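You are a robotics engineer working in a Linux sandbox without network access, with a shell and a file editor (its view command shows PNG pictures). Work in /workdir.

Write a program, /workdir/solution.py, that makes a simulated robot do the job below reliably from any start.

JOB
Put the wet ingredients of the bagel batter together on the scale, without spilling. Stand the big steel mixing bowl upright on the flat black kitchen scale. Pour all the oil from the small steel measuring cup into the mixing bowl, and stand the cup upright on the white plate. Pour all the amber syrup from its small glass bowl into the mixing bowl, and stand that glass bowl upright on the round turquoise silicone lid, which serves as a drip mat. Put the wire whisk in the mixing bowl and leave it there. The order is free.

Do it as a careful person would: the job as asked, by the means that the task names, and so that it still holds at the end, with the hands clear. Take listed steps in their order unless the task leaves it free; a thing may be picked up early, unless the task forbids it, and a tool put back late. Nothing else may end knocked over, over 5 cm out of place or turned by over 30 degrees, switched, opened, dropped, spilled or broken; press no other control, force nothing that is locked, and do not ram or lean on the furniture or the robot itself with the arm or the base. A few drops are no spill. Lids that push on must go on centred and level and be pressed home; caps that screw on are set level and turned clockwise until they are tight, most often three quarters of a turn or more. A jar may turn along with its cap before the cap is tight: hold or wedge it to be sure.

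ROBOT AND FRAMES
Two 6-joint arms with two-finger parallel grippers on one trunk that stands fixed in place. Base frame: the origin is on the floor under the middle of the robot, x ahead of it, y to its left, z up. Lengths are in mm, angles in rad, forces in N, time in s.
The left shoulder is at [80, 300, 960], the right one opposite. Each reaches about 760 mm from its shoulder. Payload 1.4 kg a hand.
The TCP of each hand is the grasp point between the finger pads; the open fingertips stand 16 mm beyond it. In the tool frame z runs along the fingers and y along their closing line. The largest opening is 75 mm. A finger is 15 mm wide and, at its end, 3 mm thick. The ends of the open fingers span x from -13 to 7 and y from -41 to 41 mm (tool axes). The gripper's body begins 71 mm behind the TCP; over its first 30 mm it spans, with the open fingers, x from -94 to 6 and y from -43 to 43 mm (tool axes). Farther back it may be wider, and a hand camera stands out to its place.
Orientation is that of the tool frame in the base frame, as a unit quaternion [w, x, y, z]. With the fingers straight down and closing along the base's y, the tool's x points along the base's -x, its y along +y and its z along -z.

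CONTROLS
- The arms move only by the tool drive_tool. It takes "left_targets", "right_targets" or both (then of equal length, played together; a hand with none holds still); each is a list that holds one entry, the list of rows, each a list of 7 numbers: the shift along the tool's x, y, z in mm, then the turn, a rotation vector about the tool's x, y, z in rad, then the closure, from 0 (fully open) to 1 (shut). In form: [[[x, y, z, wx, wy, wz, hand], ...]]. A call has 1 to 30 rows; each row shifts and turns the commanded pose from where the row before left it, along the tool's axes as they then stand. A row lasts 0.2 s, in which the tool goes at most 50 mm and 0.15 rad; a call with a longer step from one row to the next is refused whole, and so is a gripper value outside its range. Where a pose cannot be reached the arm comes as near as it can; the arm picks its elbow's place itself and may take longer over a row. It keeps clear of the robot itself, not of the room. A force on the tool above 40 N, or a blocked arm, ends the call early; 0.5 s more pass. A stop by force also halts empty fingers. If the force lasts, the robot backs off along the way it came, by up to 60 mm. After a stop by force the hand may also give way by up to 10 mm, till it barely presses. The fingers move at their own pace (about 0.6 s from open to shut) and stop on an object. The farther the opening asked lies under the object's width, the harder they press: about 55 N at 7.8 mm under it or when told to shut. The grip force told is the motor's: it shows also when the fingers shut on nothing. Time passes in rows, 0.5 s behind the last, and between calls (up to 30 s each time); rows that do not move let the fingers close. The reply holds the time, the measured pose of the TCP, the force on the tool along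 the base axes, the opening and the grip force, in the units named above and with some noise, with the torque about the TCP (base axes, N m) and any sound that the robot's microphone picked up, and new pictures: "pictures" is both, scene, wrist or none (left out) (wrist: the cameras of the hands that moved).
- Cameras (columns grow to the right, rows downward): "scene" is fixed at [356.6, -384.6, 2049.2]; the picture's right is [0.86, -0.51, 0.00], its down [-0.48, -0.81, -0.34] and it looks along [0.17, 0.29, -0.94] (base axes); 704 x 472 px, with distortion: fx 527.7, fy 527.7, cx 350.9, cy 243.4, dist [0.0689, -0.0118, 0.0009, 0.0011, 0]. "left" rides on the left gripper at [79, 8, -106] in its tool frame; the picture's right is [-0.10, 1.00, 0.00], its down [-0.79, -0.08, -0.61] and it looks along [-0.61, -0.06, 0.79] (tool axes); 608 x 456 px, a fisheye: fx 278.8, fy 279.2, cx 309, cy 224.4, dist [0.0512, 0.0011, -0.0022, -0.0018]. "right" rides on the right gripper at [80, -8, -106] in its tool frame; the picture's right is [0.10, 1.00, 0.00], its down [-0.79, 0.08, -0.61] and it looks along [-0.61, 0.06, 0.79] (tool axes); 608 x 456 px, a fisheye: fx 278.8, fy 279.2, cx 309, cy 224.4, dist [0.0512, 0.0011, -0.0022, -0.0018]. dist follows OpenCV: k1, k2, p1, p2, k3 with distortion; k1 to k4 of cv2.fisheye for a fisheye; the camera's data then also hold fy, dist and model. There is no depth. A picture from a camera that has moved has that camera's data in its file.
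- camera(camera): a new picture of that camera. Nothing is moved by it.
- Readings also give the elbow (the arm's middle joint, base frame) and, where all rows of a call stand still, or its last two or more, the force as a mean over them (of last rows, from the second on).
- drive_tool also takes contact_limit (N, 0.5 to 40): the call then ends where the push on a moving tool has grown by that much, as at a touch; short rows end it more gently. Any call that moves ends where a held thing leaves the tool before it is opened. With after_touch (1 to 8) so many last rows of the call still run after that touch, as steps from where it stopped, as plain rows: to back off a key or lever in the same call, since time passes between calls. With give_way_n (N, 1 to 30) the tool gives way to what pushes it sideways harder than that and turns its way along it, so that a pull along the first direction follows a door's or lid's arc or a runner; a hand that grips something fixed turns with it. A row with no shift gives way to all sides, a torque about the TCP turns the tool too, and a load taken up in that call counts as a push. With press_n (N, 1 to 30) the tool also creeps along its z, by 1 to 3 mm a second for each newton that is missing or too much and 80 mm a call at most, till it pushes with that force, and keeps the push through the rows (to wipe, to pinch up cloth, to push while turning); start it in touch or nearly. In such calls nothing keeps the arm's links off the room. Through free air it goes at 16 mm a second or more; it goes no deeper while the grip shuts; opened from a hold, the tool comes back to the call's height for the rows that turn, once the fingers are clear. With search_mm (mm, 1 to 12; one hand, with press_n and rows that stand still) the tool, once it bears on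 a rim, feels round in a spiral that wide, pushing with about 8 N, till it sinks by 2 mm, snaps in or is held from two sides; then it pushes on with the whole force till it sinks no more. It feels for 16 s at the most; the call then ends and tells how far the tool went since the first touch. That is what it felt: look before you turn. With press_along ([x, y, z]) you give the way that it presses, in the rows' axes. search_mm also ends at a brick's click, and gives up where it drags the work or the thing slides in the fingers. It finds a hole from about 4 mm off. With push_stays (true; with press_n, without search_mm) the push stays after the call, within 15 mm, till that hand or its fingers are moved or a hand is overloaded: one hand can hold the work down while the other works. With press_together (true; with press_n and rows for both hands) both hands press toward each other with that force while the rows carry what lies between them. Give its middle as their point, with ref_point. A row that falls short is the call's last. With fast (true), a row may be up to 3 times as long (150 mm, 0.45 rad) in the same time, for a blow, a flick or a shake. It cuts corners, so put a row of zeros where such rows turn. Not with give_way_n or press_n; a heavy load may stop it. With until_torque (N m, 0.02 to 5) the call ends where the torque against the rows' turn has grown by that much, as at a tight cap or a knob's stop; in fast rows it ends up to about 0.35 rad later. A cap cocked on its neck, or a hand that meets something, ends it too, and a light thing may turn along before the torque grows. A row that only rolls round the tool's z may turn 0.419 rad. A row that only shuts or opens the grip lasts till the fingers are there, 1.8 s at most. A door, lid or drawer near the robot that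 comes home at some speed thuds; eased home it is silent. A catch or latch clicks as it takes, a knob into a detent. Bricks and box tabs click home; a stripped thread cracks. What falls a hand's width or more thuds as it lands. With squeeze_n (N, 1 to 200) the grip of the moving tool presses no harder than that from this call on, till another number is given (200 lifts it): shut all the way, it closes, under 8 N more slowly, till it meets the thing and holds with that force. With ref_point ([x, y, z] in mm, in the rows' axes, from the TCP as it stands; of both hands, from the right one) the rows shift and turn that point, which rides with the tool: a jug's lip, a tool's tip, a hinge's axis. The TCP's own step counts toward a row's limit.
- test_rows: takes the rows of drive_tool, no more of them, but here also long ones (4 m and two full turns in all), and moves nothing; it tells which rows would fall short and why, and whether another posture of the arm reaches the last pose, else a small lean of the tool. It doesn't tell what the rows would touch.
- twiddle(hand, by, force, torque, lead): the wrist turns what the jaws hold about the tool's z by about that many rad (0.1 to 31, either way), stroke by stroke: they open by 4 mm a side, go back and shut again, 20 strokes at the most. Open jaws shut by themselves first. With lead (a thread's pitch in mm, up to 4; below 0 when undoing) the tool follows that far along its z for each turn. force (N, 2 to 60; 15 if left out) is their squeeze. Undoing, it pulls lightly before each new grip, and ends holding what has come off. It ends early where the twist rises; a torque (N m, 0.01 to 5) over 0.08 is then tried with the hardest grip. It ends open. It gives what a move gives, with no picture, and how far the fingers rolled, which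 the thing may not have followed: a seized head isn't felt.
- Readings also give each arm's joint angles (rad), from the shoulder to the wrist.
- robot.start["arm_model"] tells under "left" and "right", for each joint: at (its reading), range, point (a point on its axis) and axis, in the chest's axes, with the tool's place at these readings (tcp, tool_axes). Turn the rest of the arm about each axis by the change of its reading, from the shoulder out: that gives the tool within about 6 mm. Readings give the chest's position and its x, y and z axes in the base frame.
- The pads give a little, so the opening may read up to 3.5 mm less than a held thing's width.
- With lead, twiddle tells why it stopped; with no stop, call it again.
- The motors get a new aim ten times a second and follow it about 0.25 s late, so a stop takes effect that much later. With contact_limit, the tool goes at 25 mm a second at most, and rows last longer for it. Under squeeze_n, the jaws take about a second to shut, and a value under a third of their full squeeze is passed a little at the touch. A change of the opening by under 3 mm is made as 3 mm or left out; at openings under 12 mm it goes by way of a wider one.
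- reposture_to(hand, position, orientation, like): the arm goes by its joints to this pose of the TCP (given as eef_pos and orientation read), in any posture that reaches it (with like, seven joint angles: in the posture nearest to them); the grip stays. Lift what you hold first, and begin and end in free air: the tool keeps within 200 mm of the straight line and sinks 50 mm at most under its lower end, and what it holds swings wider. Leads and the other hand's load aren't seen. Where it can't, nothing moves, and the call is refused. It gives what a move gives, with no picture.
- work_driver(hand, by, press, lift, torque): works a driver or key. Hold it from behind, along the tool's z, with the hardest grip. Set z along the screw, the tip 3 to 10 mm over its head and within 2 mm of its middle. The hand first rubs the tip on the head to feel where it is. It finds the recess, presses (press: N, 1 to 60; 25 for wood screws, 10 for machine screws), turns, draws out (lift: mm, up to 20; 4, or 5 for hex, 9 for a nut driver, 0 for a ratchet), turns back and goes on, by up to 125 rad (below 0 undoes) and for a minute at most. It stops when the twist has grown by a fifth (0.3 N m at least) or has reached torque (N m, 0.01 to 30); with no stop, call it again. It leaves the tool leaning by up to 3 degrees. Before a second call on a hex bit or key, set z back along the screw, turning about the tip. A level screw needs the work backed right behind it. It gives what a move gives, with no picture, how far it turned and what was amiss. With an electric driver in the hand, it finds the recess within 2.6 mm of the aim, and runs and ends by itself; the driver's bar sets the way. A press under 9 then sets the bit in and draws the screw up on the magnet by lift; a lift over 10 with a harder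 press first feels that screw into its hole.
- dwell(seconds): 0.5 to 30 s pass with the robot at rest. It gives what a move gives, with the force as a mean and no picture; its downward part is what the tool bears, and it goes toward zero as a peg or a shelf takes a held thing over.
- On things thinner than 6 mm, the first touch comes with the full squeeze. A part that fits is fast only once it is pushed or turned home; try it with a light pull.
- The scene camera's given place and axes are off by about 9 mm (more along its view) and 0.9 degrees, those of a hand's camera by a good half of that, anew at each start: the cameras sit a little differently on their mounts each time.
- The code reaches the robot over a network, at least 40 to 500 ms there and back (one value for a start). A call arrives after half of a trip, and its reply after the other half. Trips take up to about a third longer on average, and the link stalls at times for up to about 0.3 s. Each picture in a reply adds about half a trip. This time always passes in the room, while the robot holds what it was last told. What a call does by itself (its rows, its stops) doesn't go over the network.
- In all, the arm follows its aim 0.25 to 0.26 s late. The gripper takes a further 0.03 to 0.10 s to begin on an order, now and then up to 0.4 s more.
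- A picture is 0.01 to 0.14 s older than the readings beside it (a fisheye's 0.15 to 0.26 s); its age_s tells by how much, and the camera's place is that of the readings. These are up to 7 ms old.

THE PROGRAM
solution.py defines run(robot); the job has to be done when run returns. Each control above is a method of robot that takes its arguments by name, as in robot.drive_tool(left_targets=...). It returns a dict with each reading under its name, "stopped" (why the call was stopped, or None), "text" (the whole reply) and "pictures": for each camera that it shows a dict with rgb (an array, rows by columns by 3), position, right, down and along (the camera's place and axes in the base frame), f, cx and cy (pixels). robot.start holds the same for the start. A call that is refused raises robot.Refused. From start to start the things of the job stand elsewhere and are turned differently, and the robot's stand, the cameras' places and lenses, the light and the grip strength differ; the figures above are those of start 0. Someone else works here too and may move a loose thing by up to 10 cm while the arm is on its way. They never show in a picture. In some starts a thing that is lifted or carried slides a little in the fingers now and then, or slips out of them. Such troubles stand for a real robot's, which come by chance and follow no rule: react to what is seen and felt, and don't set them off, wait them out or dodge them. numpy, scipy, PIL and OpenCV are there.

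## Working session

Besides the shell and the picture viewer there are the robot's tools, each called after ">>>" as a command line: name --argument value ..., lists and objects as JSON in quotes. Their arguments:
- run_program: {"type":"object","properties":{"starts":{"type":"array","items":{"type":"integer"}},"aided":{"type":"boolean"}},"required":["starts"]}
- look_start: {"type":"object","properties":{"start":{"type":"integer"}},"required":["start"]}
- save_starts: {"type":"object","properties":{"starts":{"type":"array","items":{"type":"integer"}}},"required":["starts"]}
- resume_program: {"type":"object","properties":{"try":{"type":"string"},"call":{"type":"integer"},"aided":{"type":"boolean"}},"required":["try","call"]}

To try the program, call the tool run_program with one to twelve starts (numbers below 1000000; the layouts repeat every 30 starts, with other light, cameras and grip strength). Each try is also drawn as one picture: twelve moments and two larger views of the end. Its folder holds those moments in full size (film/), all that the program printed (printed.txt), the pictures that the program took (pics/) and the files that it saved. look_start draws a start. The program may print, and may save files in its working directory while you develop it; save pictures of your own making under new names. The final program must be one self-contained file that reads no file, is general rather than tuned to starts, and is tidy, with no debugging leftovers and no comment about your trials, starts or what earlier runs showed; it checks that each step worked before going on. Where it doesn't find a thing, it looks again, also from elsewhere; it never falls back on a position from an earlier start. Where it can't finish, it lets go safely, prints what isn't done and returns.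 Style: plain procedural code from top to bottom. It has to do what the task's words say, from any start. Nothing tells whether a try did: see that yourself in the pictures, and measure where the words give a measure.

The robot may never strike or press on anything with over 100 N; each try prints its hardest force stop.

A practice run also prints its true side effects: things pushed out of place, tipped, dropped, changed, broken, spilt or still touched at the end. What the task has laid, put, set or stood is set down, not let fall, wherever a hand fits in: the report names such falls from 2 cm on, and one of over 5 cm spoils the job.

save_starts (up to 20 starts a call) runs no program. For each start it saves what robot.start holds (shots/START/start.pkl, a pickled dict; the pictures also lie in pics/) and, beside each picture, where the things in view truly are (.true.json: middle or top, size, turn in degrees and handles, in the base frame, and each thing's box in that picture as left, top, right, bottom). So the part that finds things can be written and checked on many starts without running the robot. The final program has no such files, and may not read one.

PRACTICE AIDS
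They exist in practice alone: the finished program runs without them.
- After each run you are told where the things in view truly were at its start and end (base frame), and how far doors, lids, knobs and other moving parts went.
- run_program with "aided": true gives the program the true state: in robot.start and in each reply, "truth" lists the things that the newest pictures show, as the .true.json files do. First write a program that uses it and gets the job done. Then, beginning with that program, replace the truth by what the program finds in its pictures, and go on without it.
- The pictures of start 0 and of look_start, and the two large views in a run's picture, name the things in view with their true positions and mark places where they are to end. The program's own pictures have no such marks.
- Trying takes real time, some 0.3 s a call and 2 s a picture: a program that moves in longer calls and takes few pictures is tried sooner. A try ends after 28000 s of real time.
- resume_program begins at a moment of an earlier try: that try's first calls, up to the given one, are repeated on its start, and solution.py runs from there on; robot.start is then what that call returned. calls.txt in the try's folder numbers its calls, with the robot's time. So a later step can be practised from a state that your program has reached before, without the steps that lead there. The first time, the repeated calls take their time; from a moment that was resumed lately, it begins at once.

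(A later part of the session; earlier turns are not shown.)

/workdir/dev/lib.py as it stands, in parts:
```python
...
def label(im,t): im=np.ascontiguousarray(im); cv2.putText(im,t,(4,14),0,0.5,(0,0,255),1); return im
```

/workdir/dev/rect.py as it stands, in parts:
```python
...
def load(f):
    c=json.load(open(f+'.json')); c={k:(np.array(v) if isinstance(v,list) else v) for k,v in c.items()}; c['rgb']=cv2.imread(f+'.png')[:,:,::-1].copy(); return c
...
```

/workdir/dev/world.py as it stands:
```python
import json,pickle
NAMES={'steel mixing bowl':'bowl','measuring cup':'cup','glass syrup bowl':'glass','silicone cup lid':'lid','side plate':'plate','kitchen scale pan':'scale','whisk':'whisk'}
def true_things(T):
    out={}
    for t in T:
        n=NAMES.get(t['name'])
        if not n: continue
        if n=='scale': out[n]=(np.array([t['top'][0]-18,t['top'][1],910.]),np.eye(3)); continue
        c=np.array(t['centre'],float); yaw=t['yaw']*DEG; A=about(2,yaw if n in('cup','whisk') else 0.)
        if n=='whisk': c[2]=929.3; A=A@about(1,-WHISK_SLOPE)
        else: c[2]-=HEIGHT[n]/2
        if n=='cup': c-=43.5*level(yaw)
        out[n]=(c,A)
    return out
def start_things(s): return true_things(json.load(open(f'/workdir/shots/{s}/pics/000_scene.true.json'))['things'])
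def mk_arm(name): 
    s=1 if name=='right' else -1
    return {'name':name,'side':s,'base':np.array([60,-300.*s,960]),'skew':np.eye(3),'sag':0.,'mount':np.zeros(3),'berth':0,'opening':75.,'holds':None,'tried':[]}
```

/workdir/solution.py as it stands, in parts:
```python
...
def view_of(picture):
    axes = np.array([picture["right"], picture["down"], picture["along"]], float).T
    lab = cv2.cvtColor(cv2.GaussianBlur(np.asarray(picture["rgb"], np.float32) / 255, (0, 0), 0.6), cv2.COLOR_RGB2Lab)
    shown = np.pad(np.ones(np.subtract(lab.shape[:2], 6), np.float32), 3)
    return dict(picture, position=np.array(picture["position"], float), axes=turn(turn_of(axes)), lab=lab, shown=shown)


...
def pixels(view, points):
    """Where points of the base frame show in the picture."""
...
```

View /workdir/dev/m425.png

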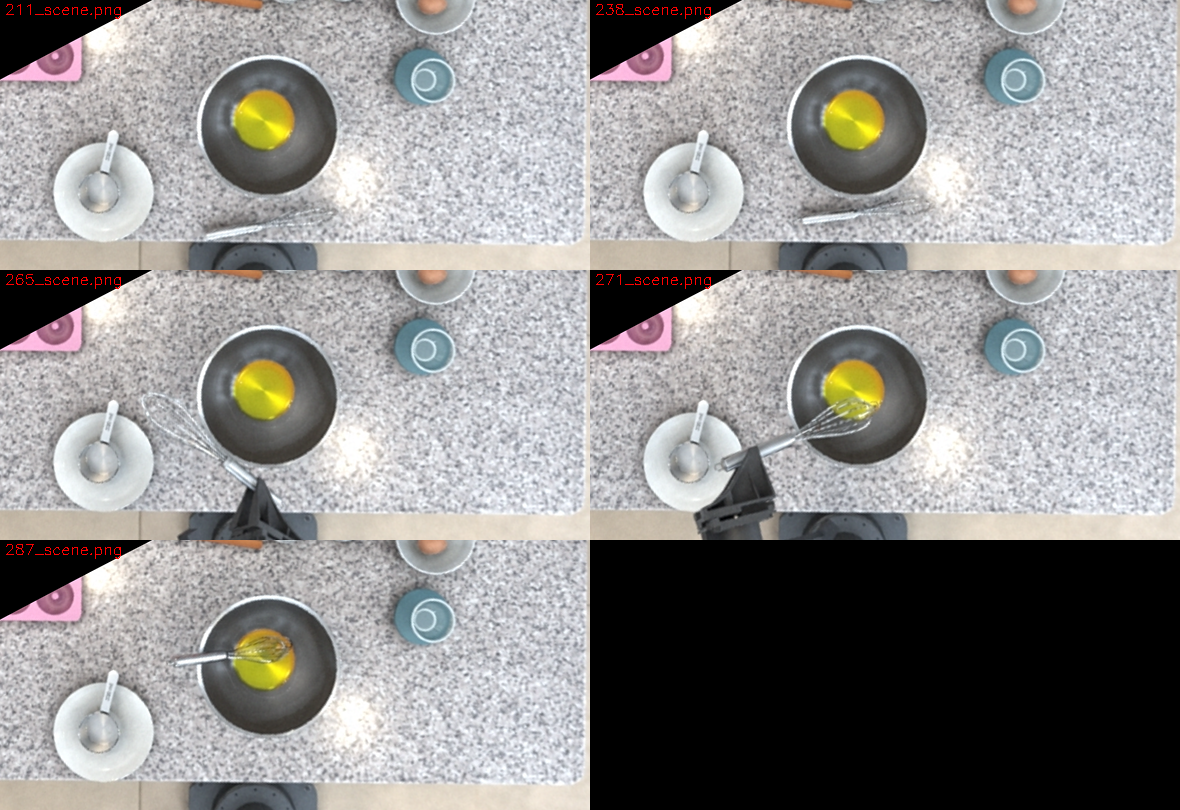

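View /workdir/dev/m426.png

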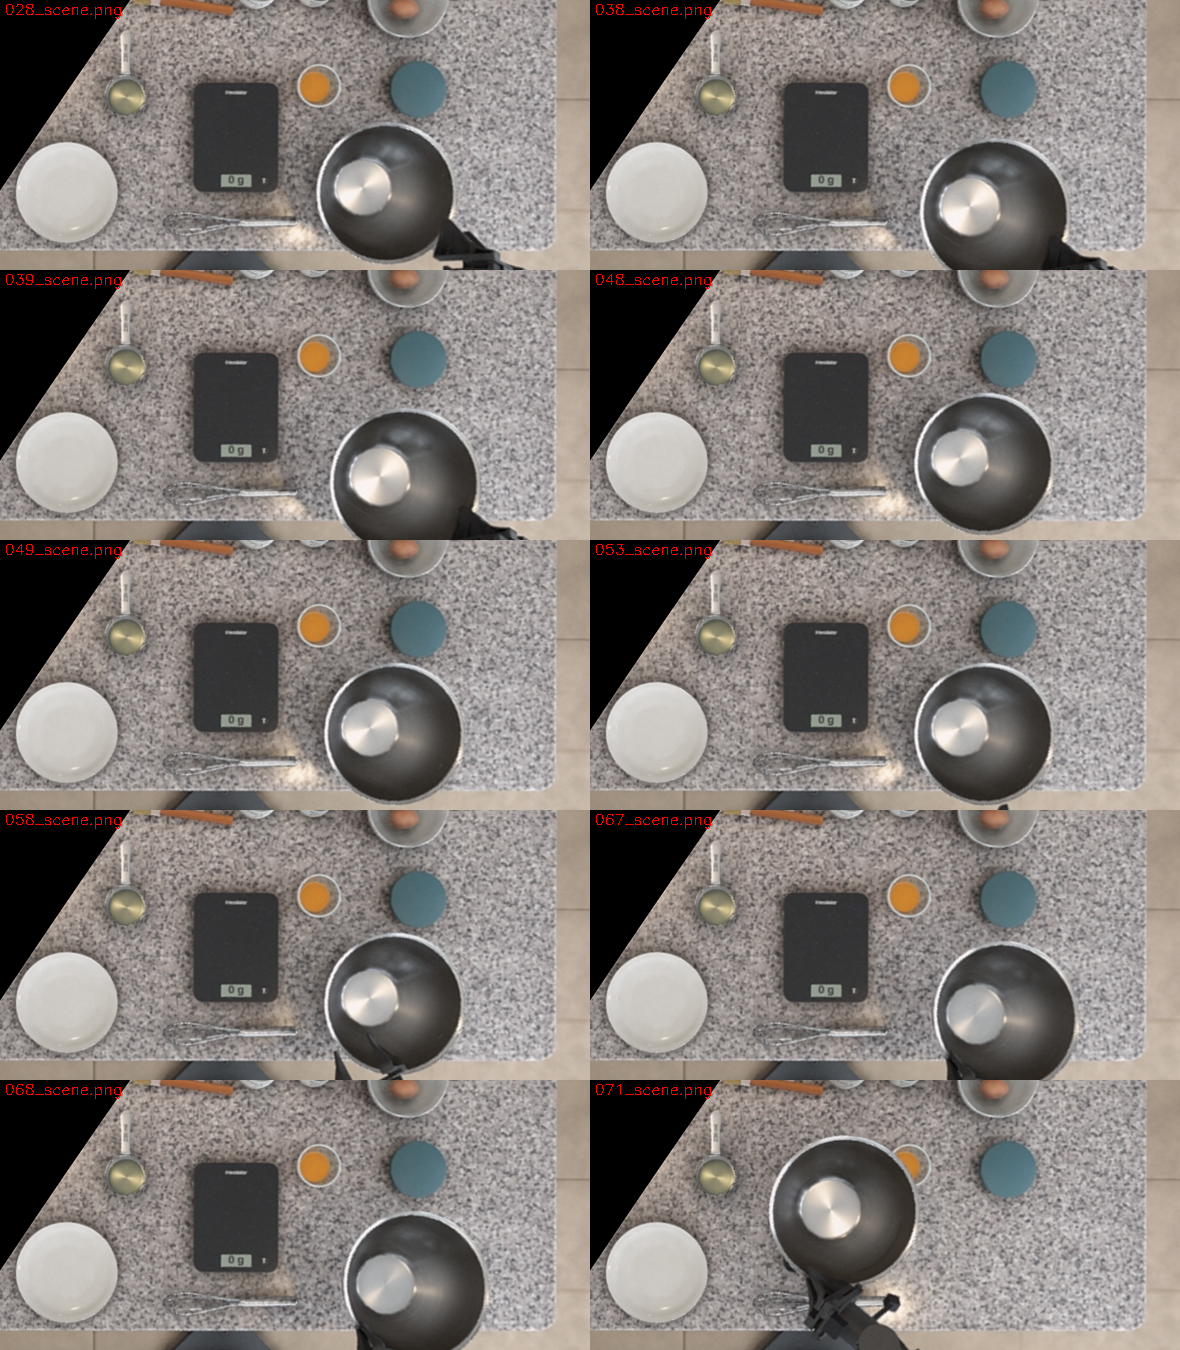

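View /workdir/dev/m428.png

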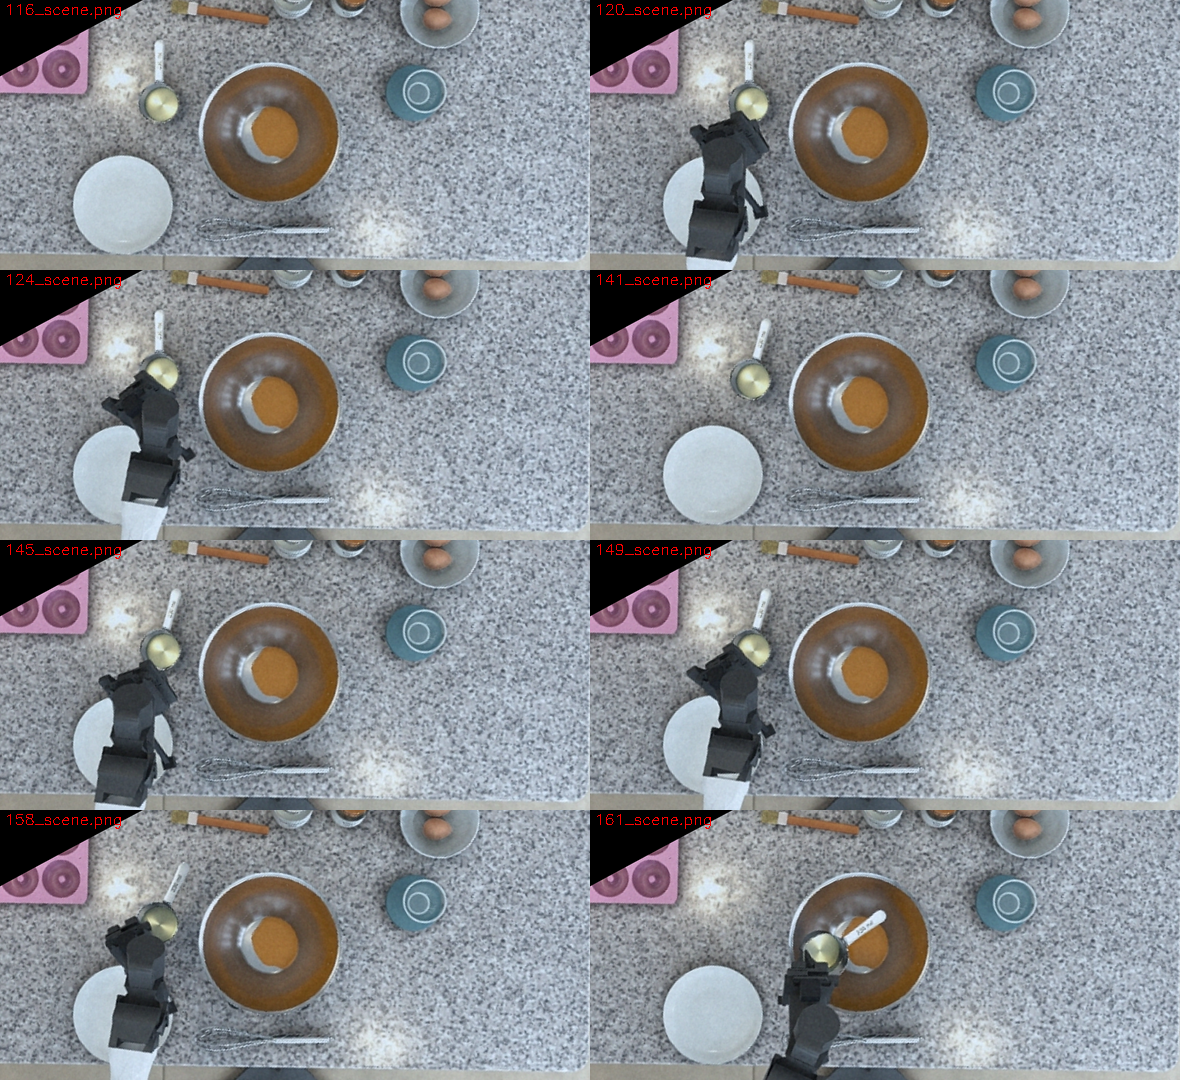

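View /workdir/runs/085_start422/film.png

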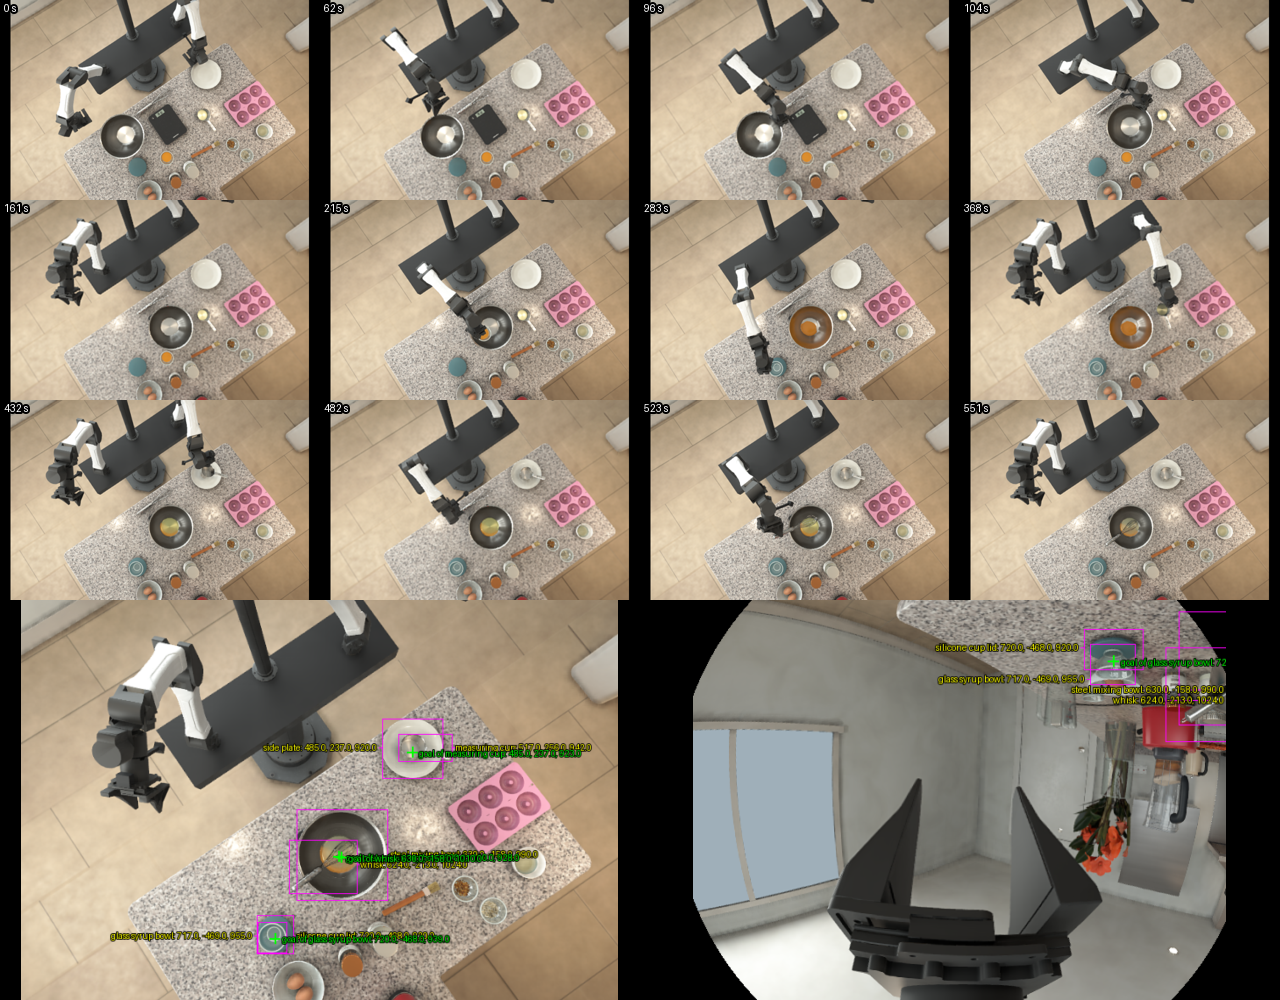

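```bash
cd /workdir && python3 - <<'E'
import cv2, numpy as np
d='runs/085_start422/pics/'
ims=[cv2.imread(d+n) for n in ['141_left.png','156_left.png','101_right.png','196_right.png']]
cv2.imwrite('dev/m422.png',np.vstack([np.hstack(ims[:2]),np.hstack(ims[2:])]))
E
python3 -m py_compile solution.py && grep -n -i "open(\|truth\|imwrite\|imread\|pickle\|start [0-9]\|debug" solution.py; grep -n "^import\|^from" solution.py; wc -l solution.py
```

```text
6:import itertools
8:import cv2
9:import numpy as np
10:from scipy.spatial.transform import Rotation
1477 solution.py
```

View /workdir/dev/m422.png

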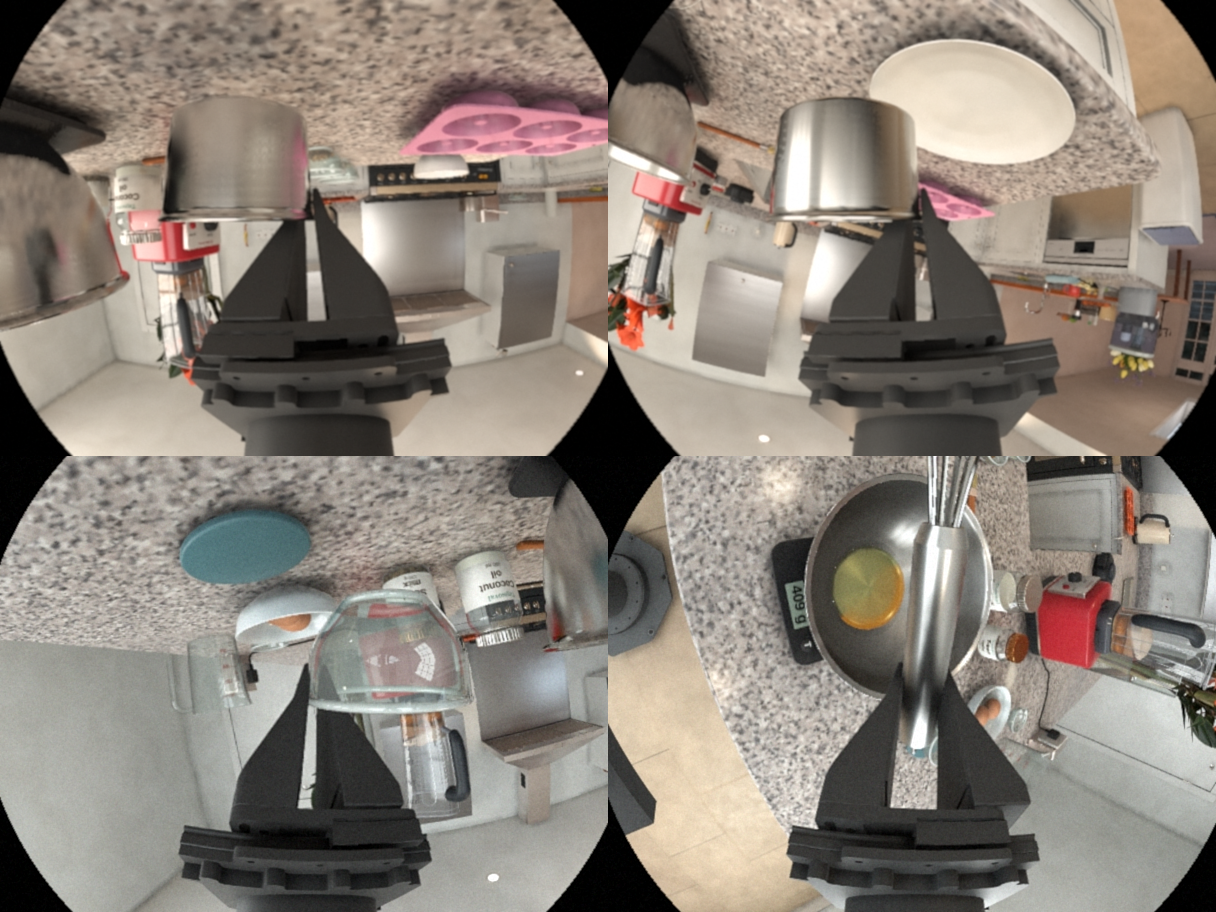

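```bash
cd /workdir && cat > dev/cups.py <<'E'
exec(open('/workdir/dev/lib.py').read())
import json
d='/workdir/runs/085_start422/pics/'
ims=[]
for n,c in [('124_scene',(700,60)),('174_scene',(485,237)),('215_scene',(485,237))]:
    im=cv2.imread(d+n+'.png'); v=view_of(dict(json.load(open(d+n+'.json')),rgb=im[...,::-1]))
    g=np.stack(np.meshgrid(np.linspace(c[0]-100,c[0]+100,400),np.linspace(c[1]+100,c[1]-100,400),[930.],indexing='ij'),-1)[:,:,0][::-1]
    ims.append(label(cv2.remap(im,pixels(v,g).astype(np.float32),None,cv2.INTER_CUBIC),n))
cv2.imwrite('/workdir/dev/m422c.png',np.hstack(ims))
E
python3 dev/cups.py; cmp solution.py runs/085_start439/solution.py && cmp solution.py runs/084_start391/solution.py && echo unchanged; cat runs/08[45]_start*/printed.txt | sort | uniq -c | cut -c1-120
```

```text
unchanged
     23 All four steps are done.
      1 Setback: the bowl hangs by its very edge
      1 Setback: the bowl has been moved
      1 Setback: the fingers missed the bowl
      1 Setback: the left arm: stopped in row 8 (left hand): the held thing left the tool; the commanded pose is now the
      1 Setback: the left arm: stopped in row 9 (left hand): the held thing left the tool; the commanded pose is now the
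      1 Setback: the right arm: stopped in row 10 (right hand): the held thing left the tool; the commanded pose is now 
      1 Setback: the right arm: stopped in row 7 (right hand): the held thing left the tool; the commanded pose is now t
      2 Setback: the right arm: stopped in row 8 (right hand): the held thing left the tool; the commanded pose is now t
      2 Setback: the whisk does not show where it was
```

View /workdir/dev/m422c.png

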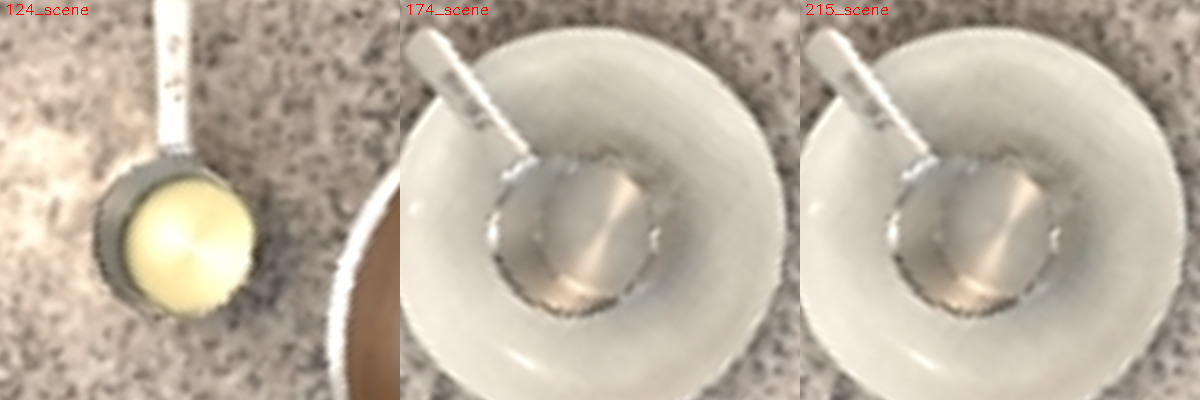

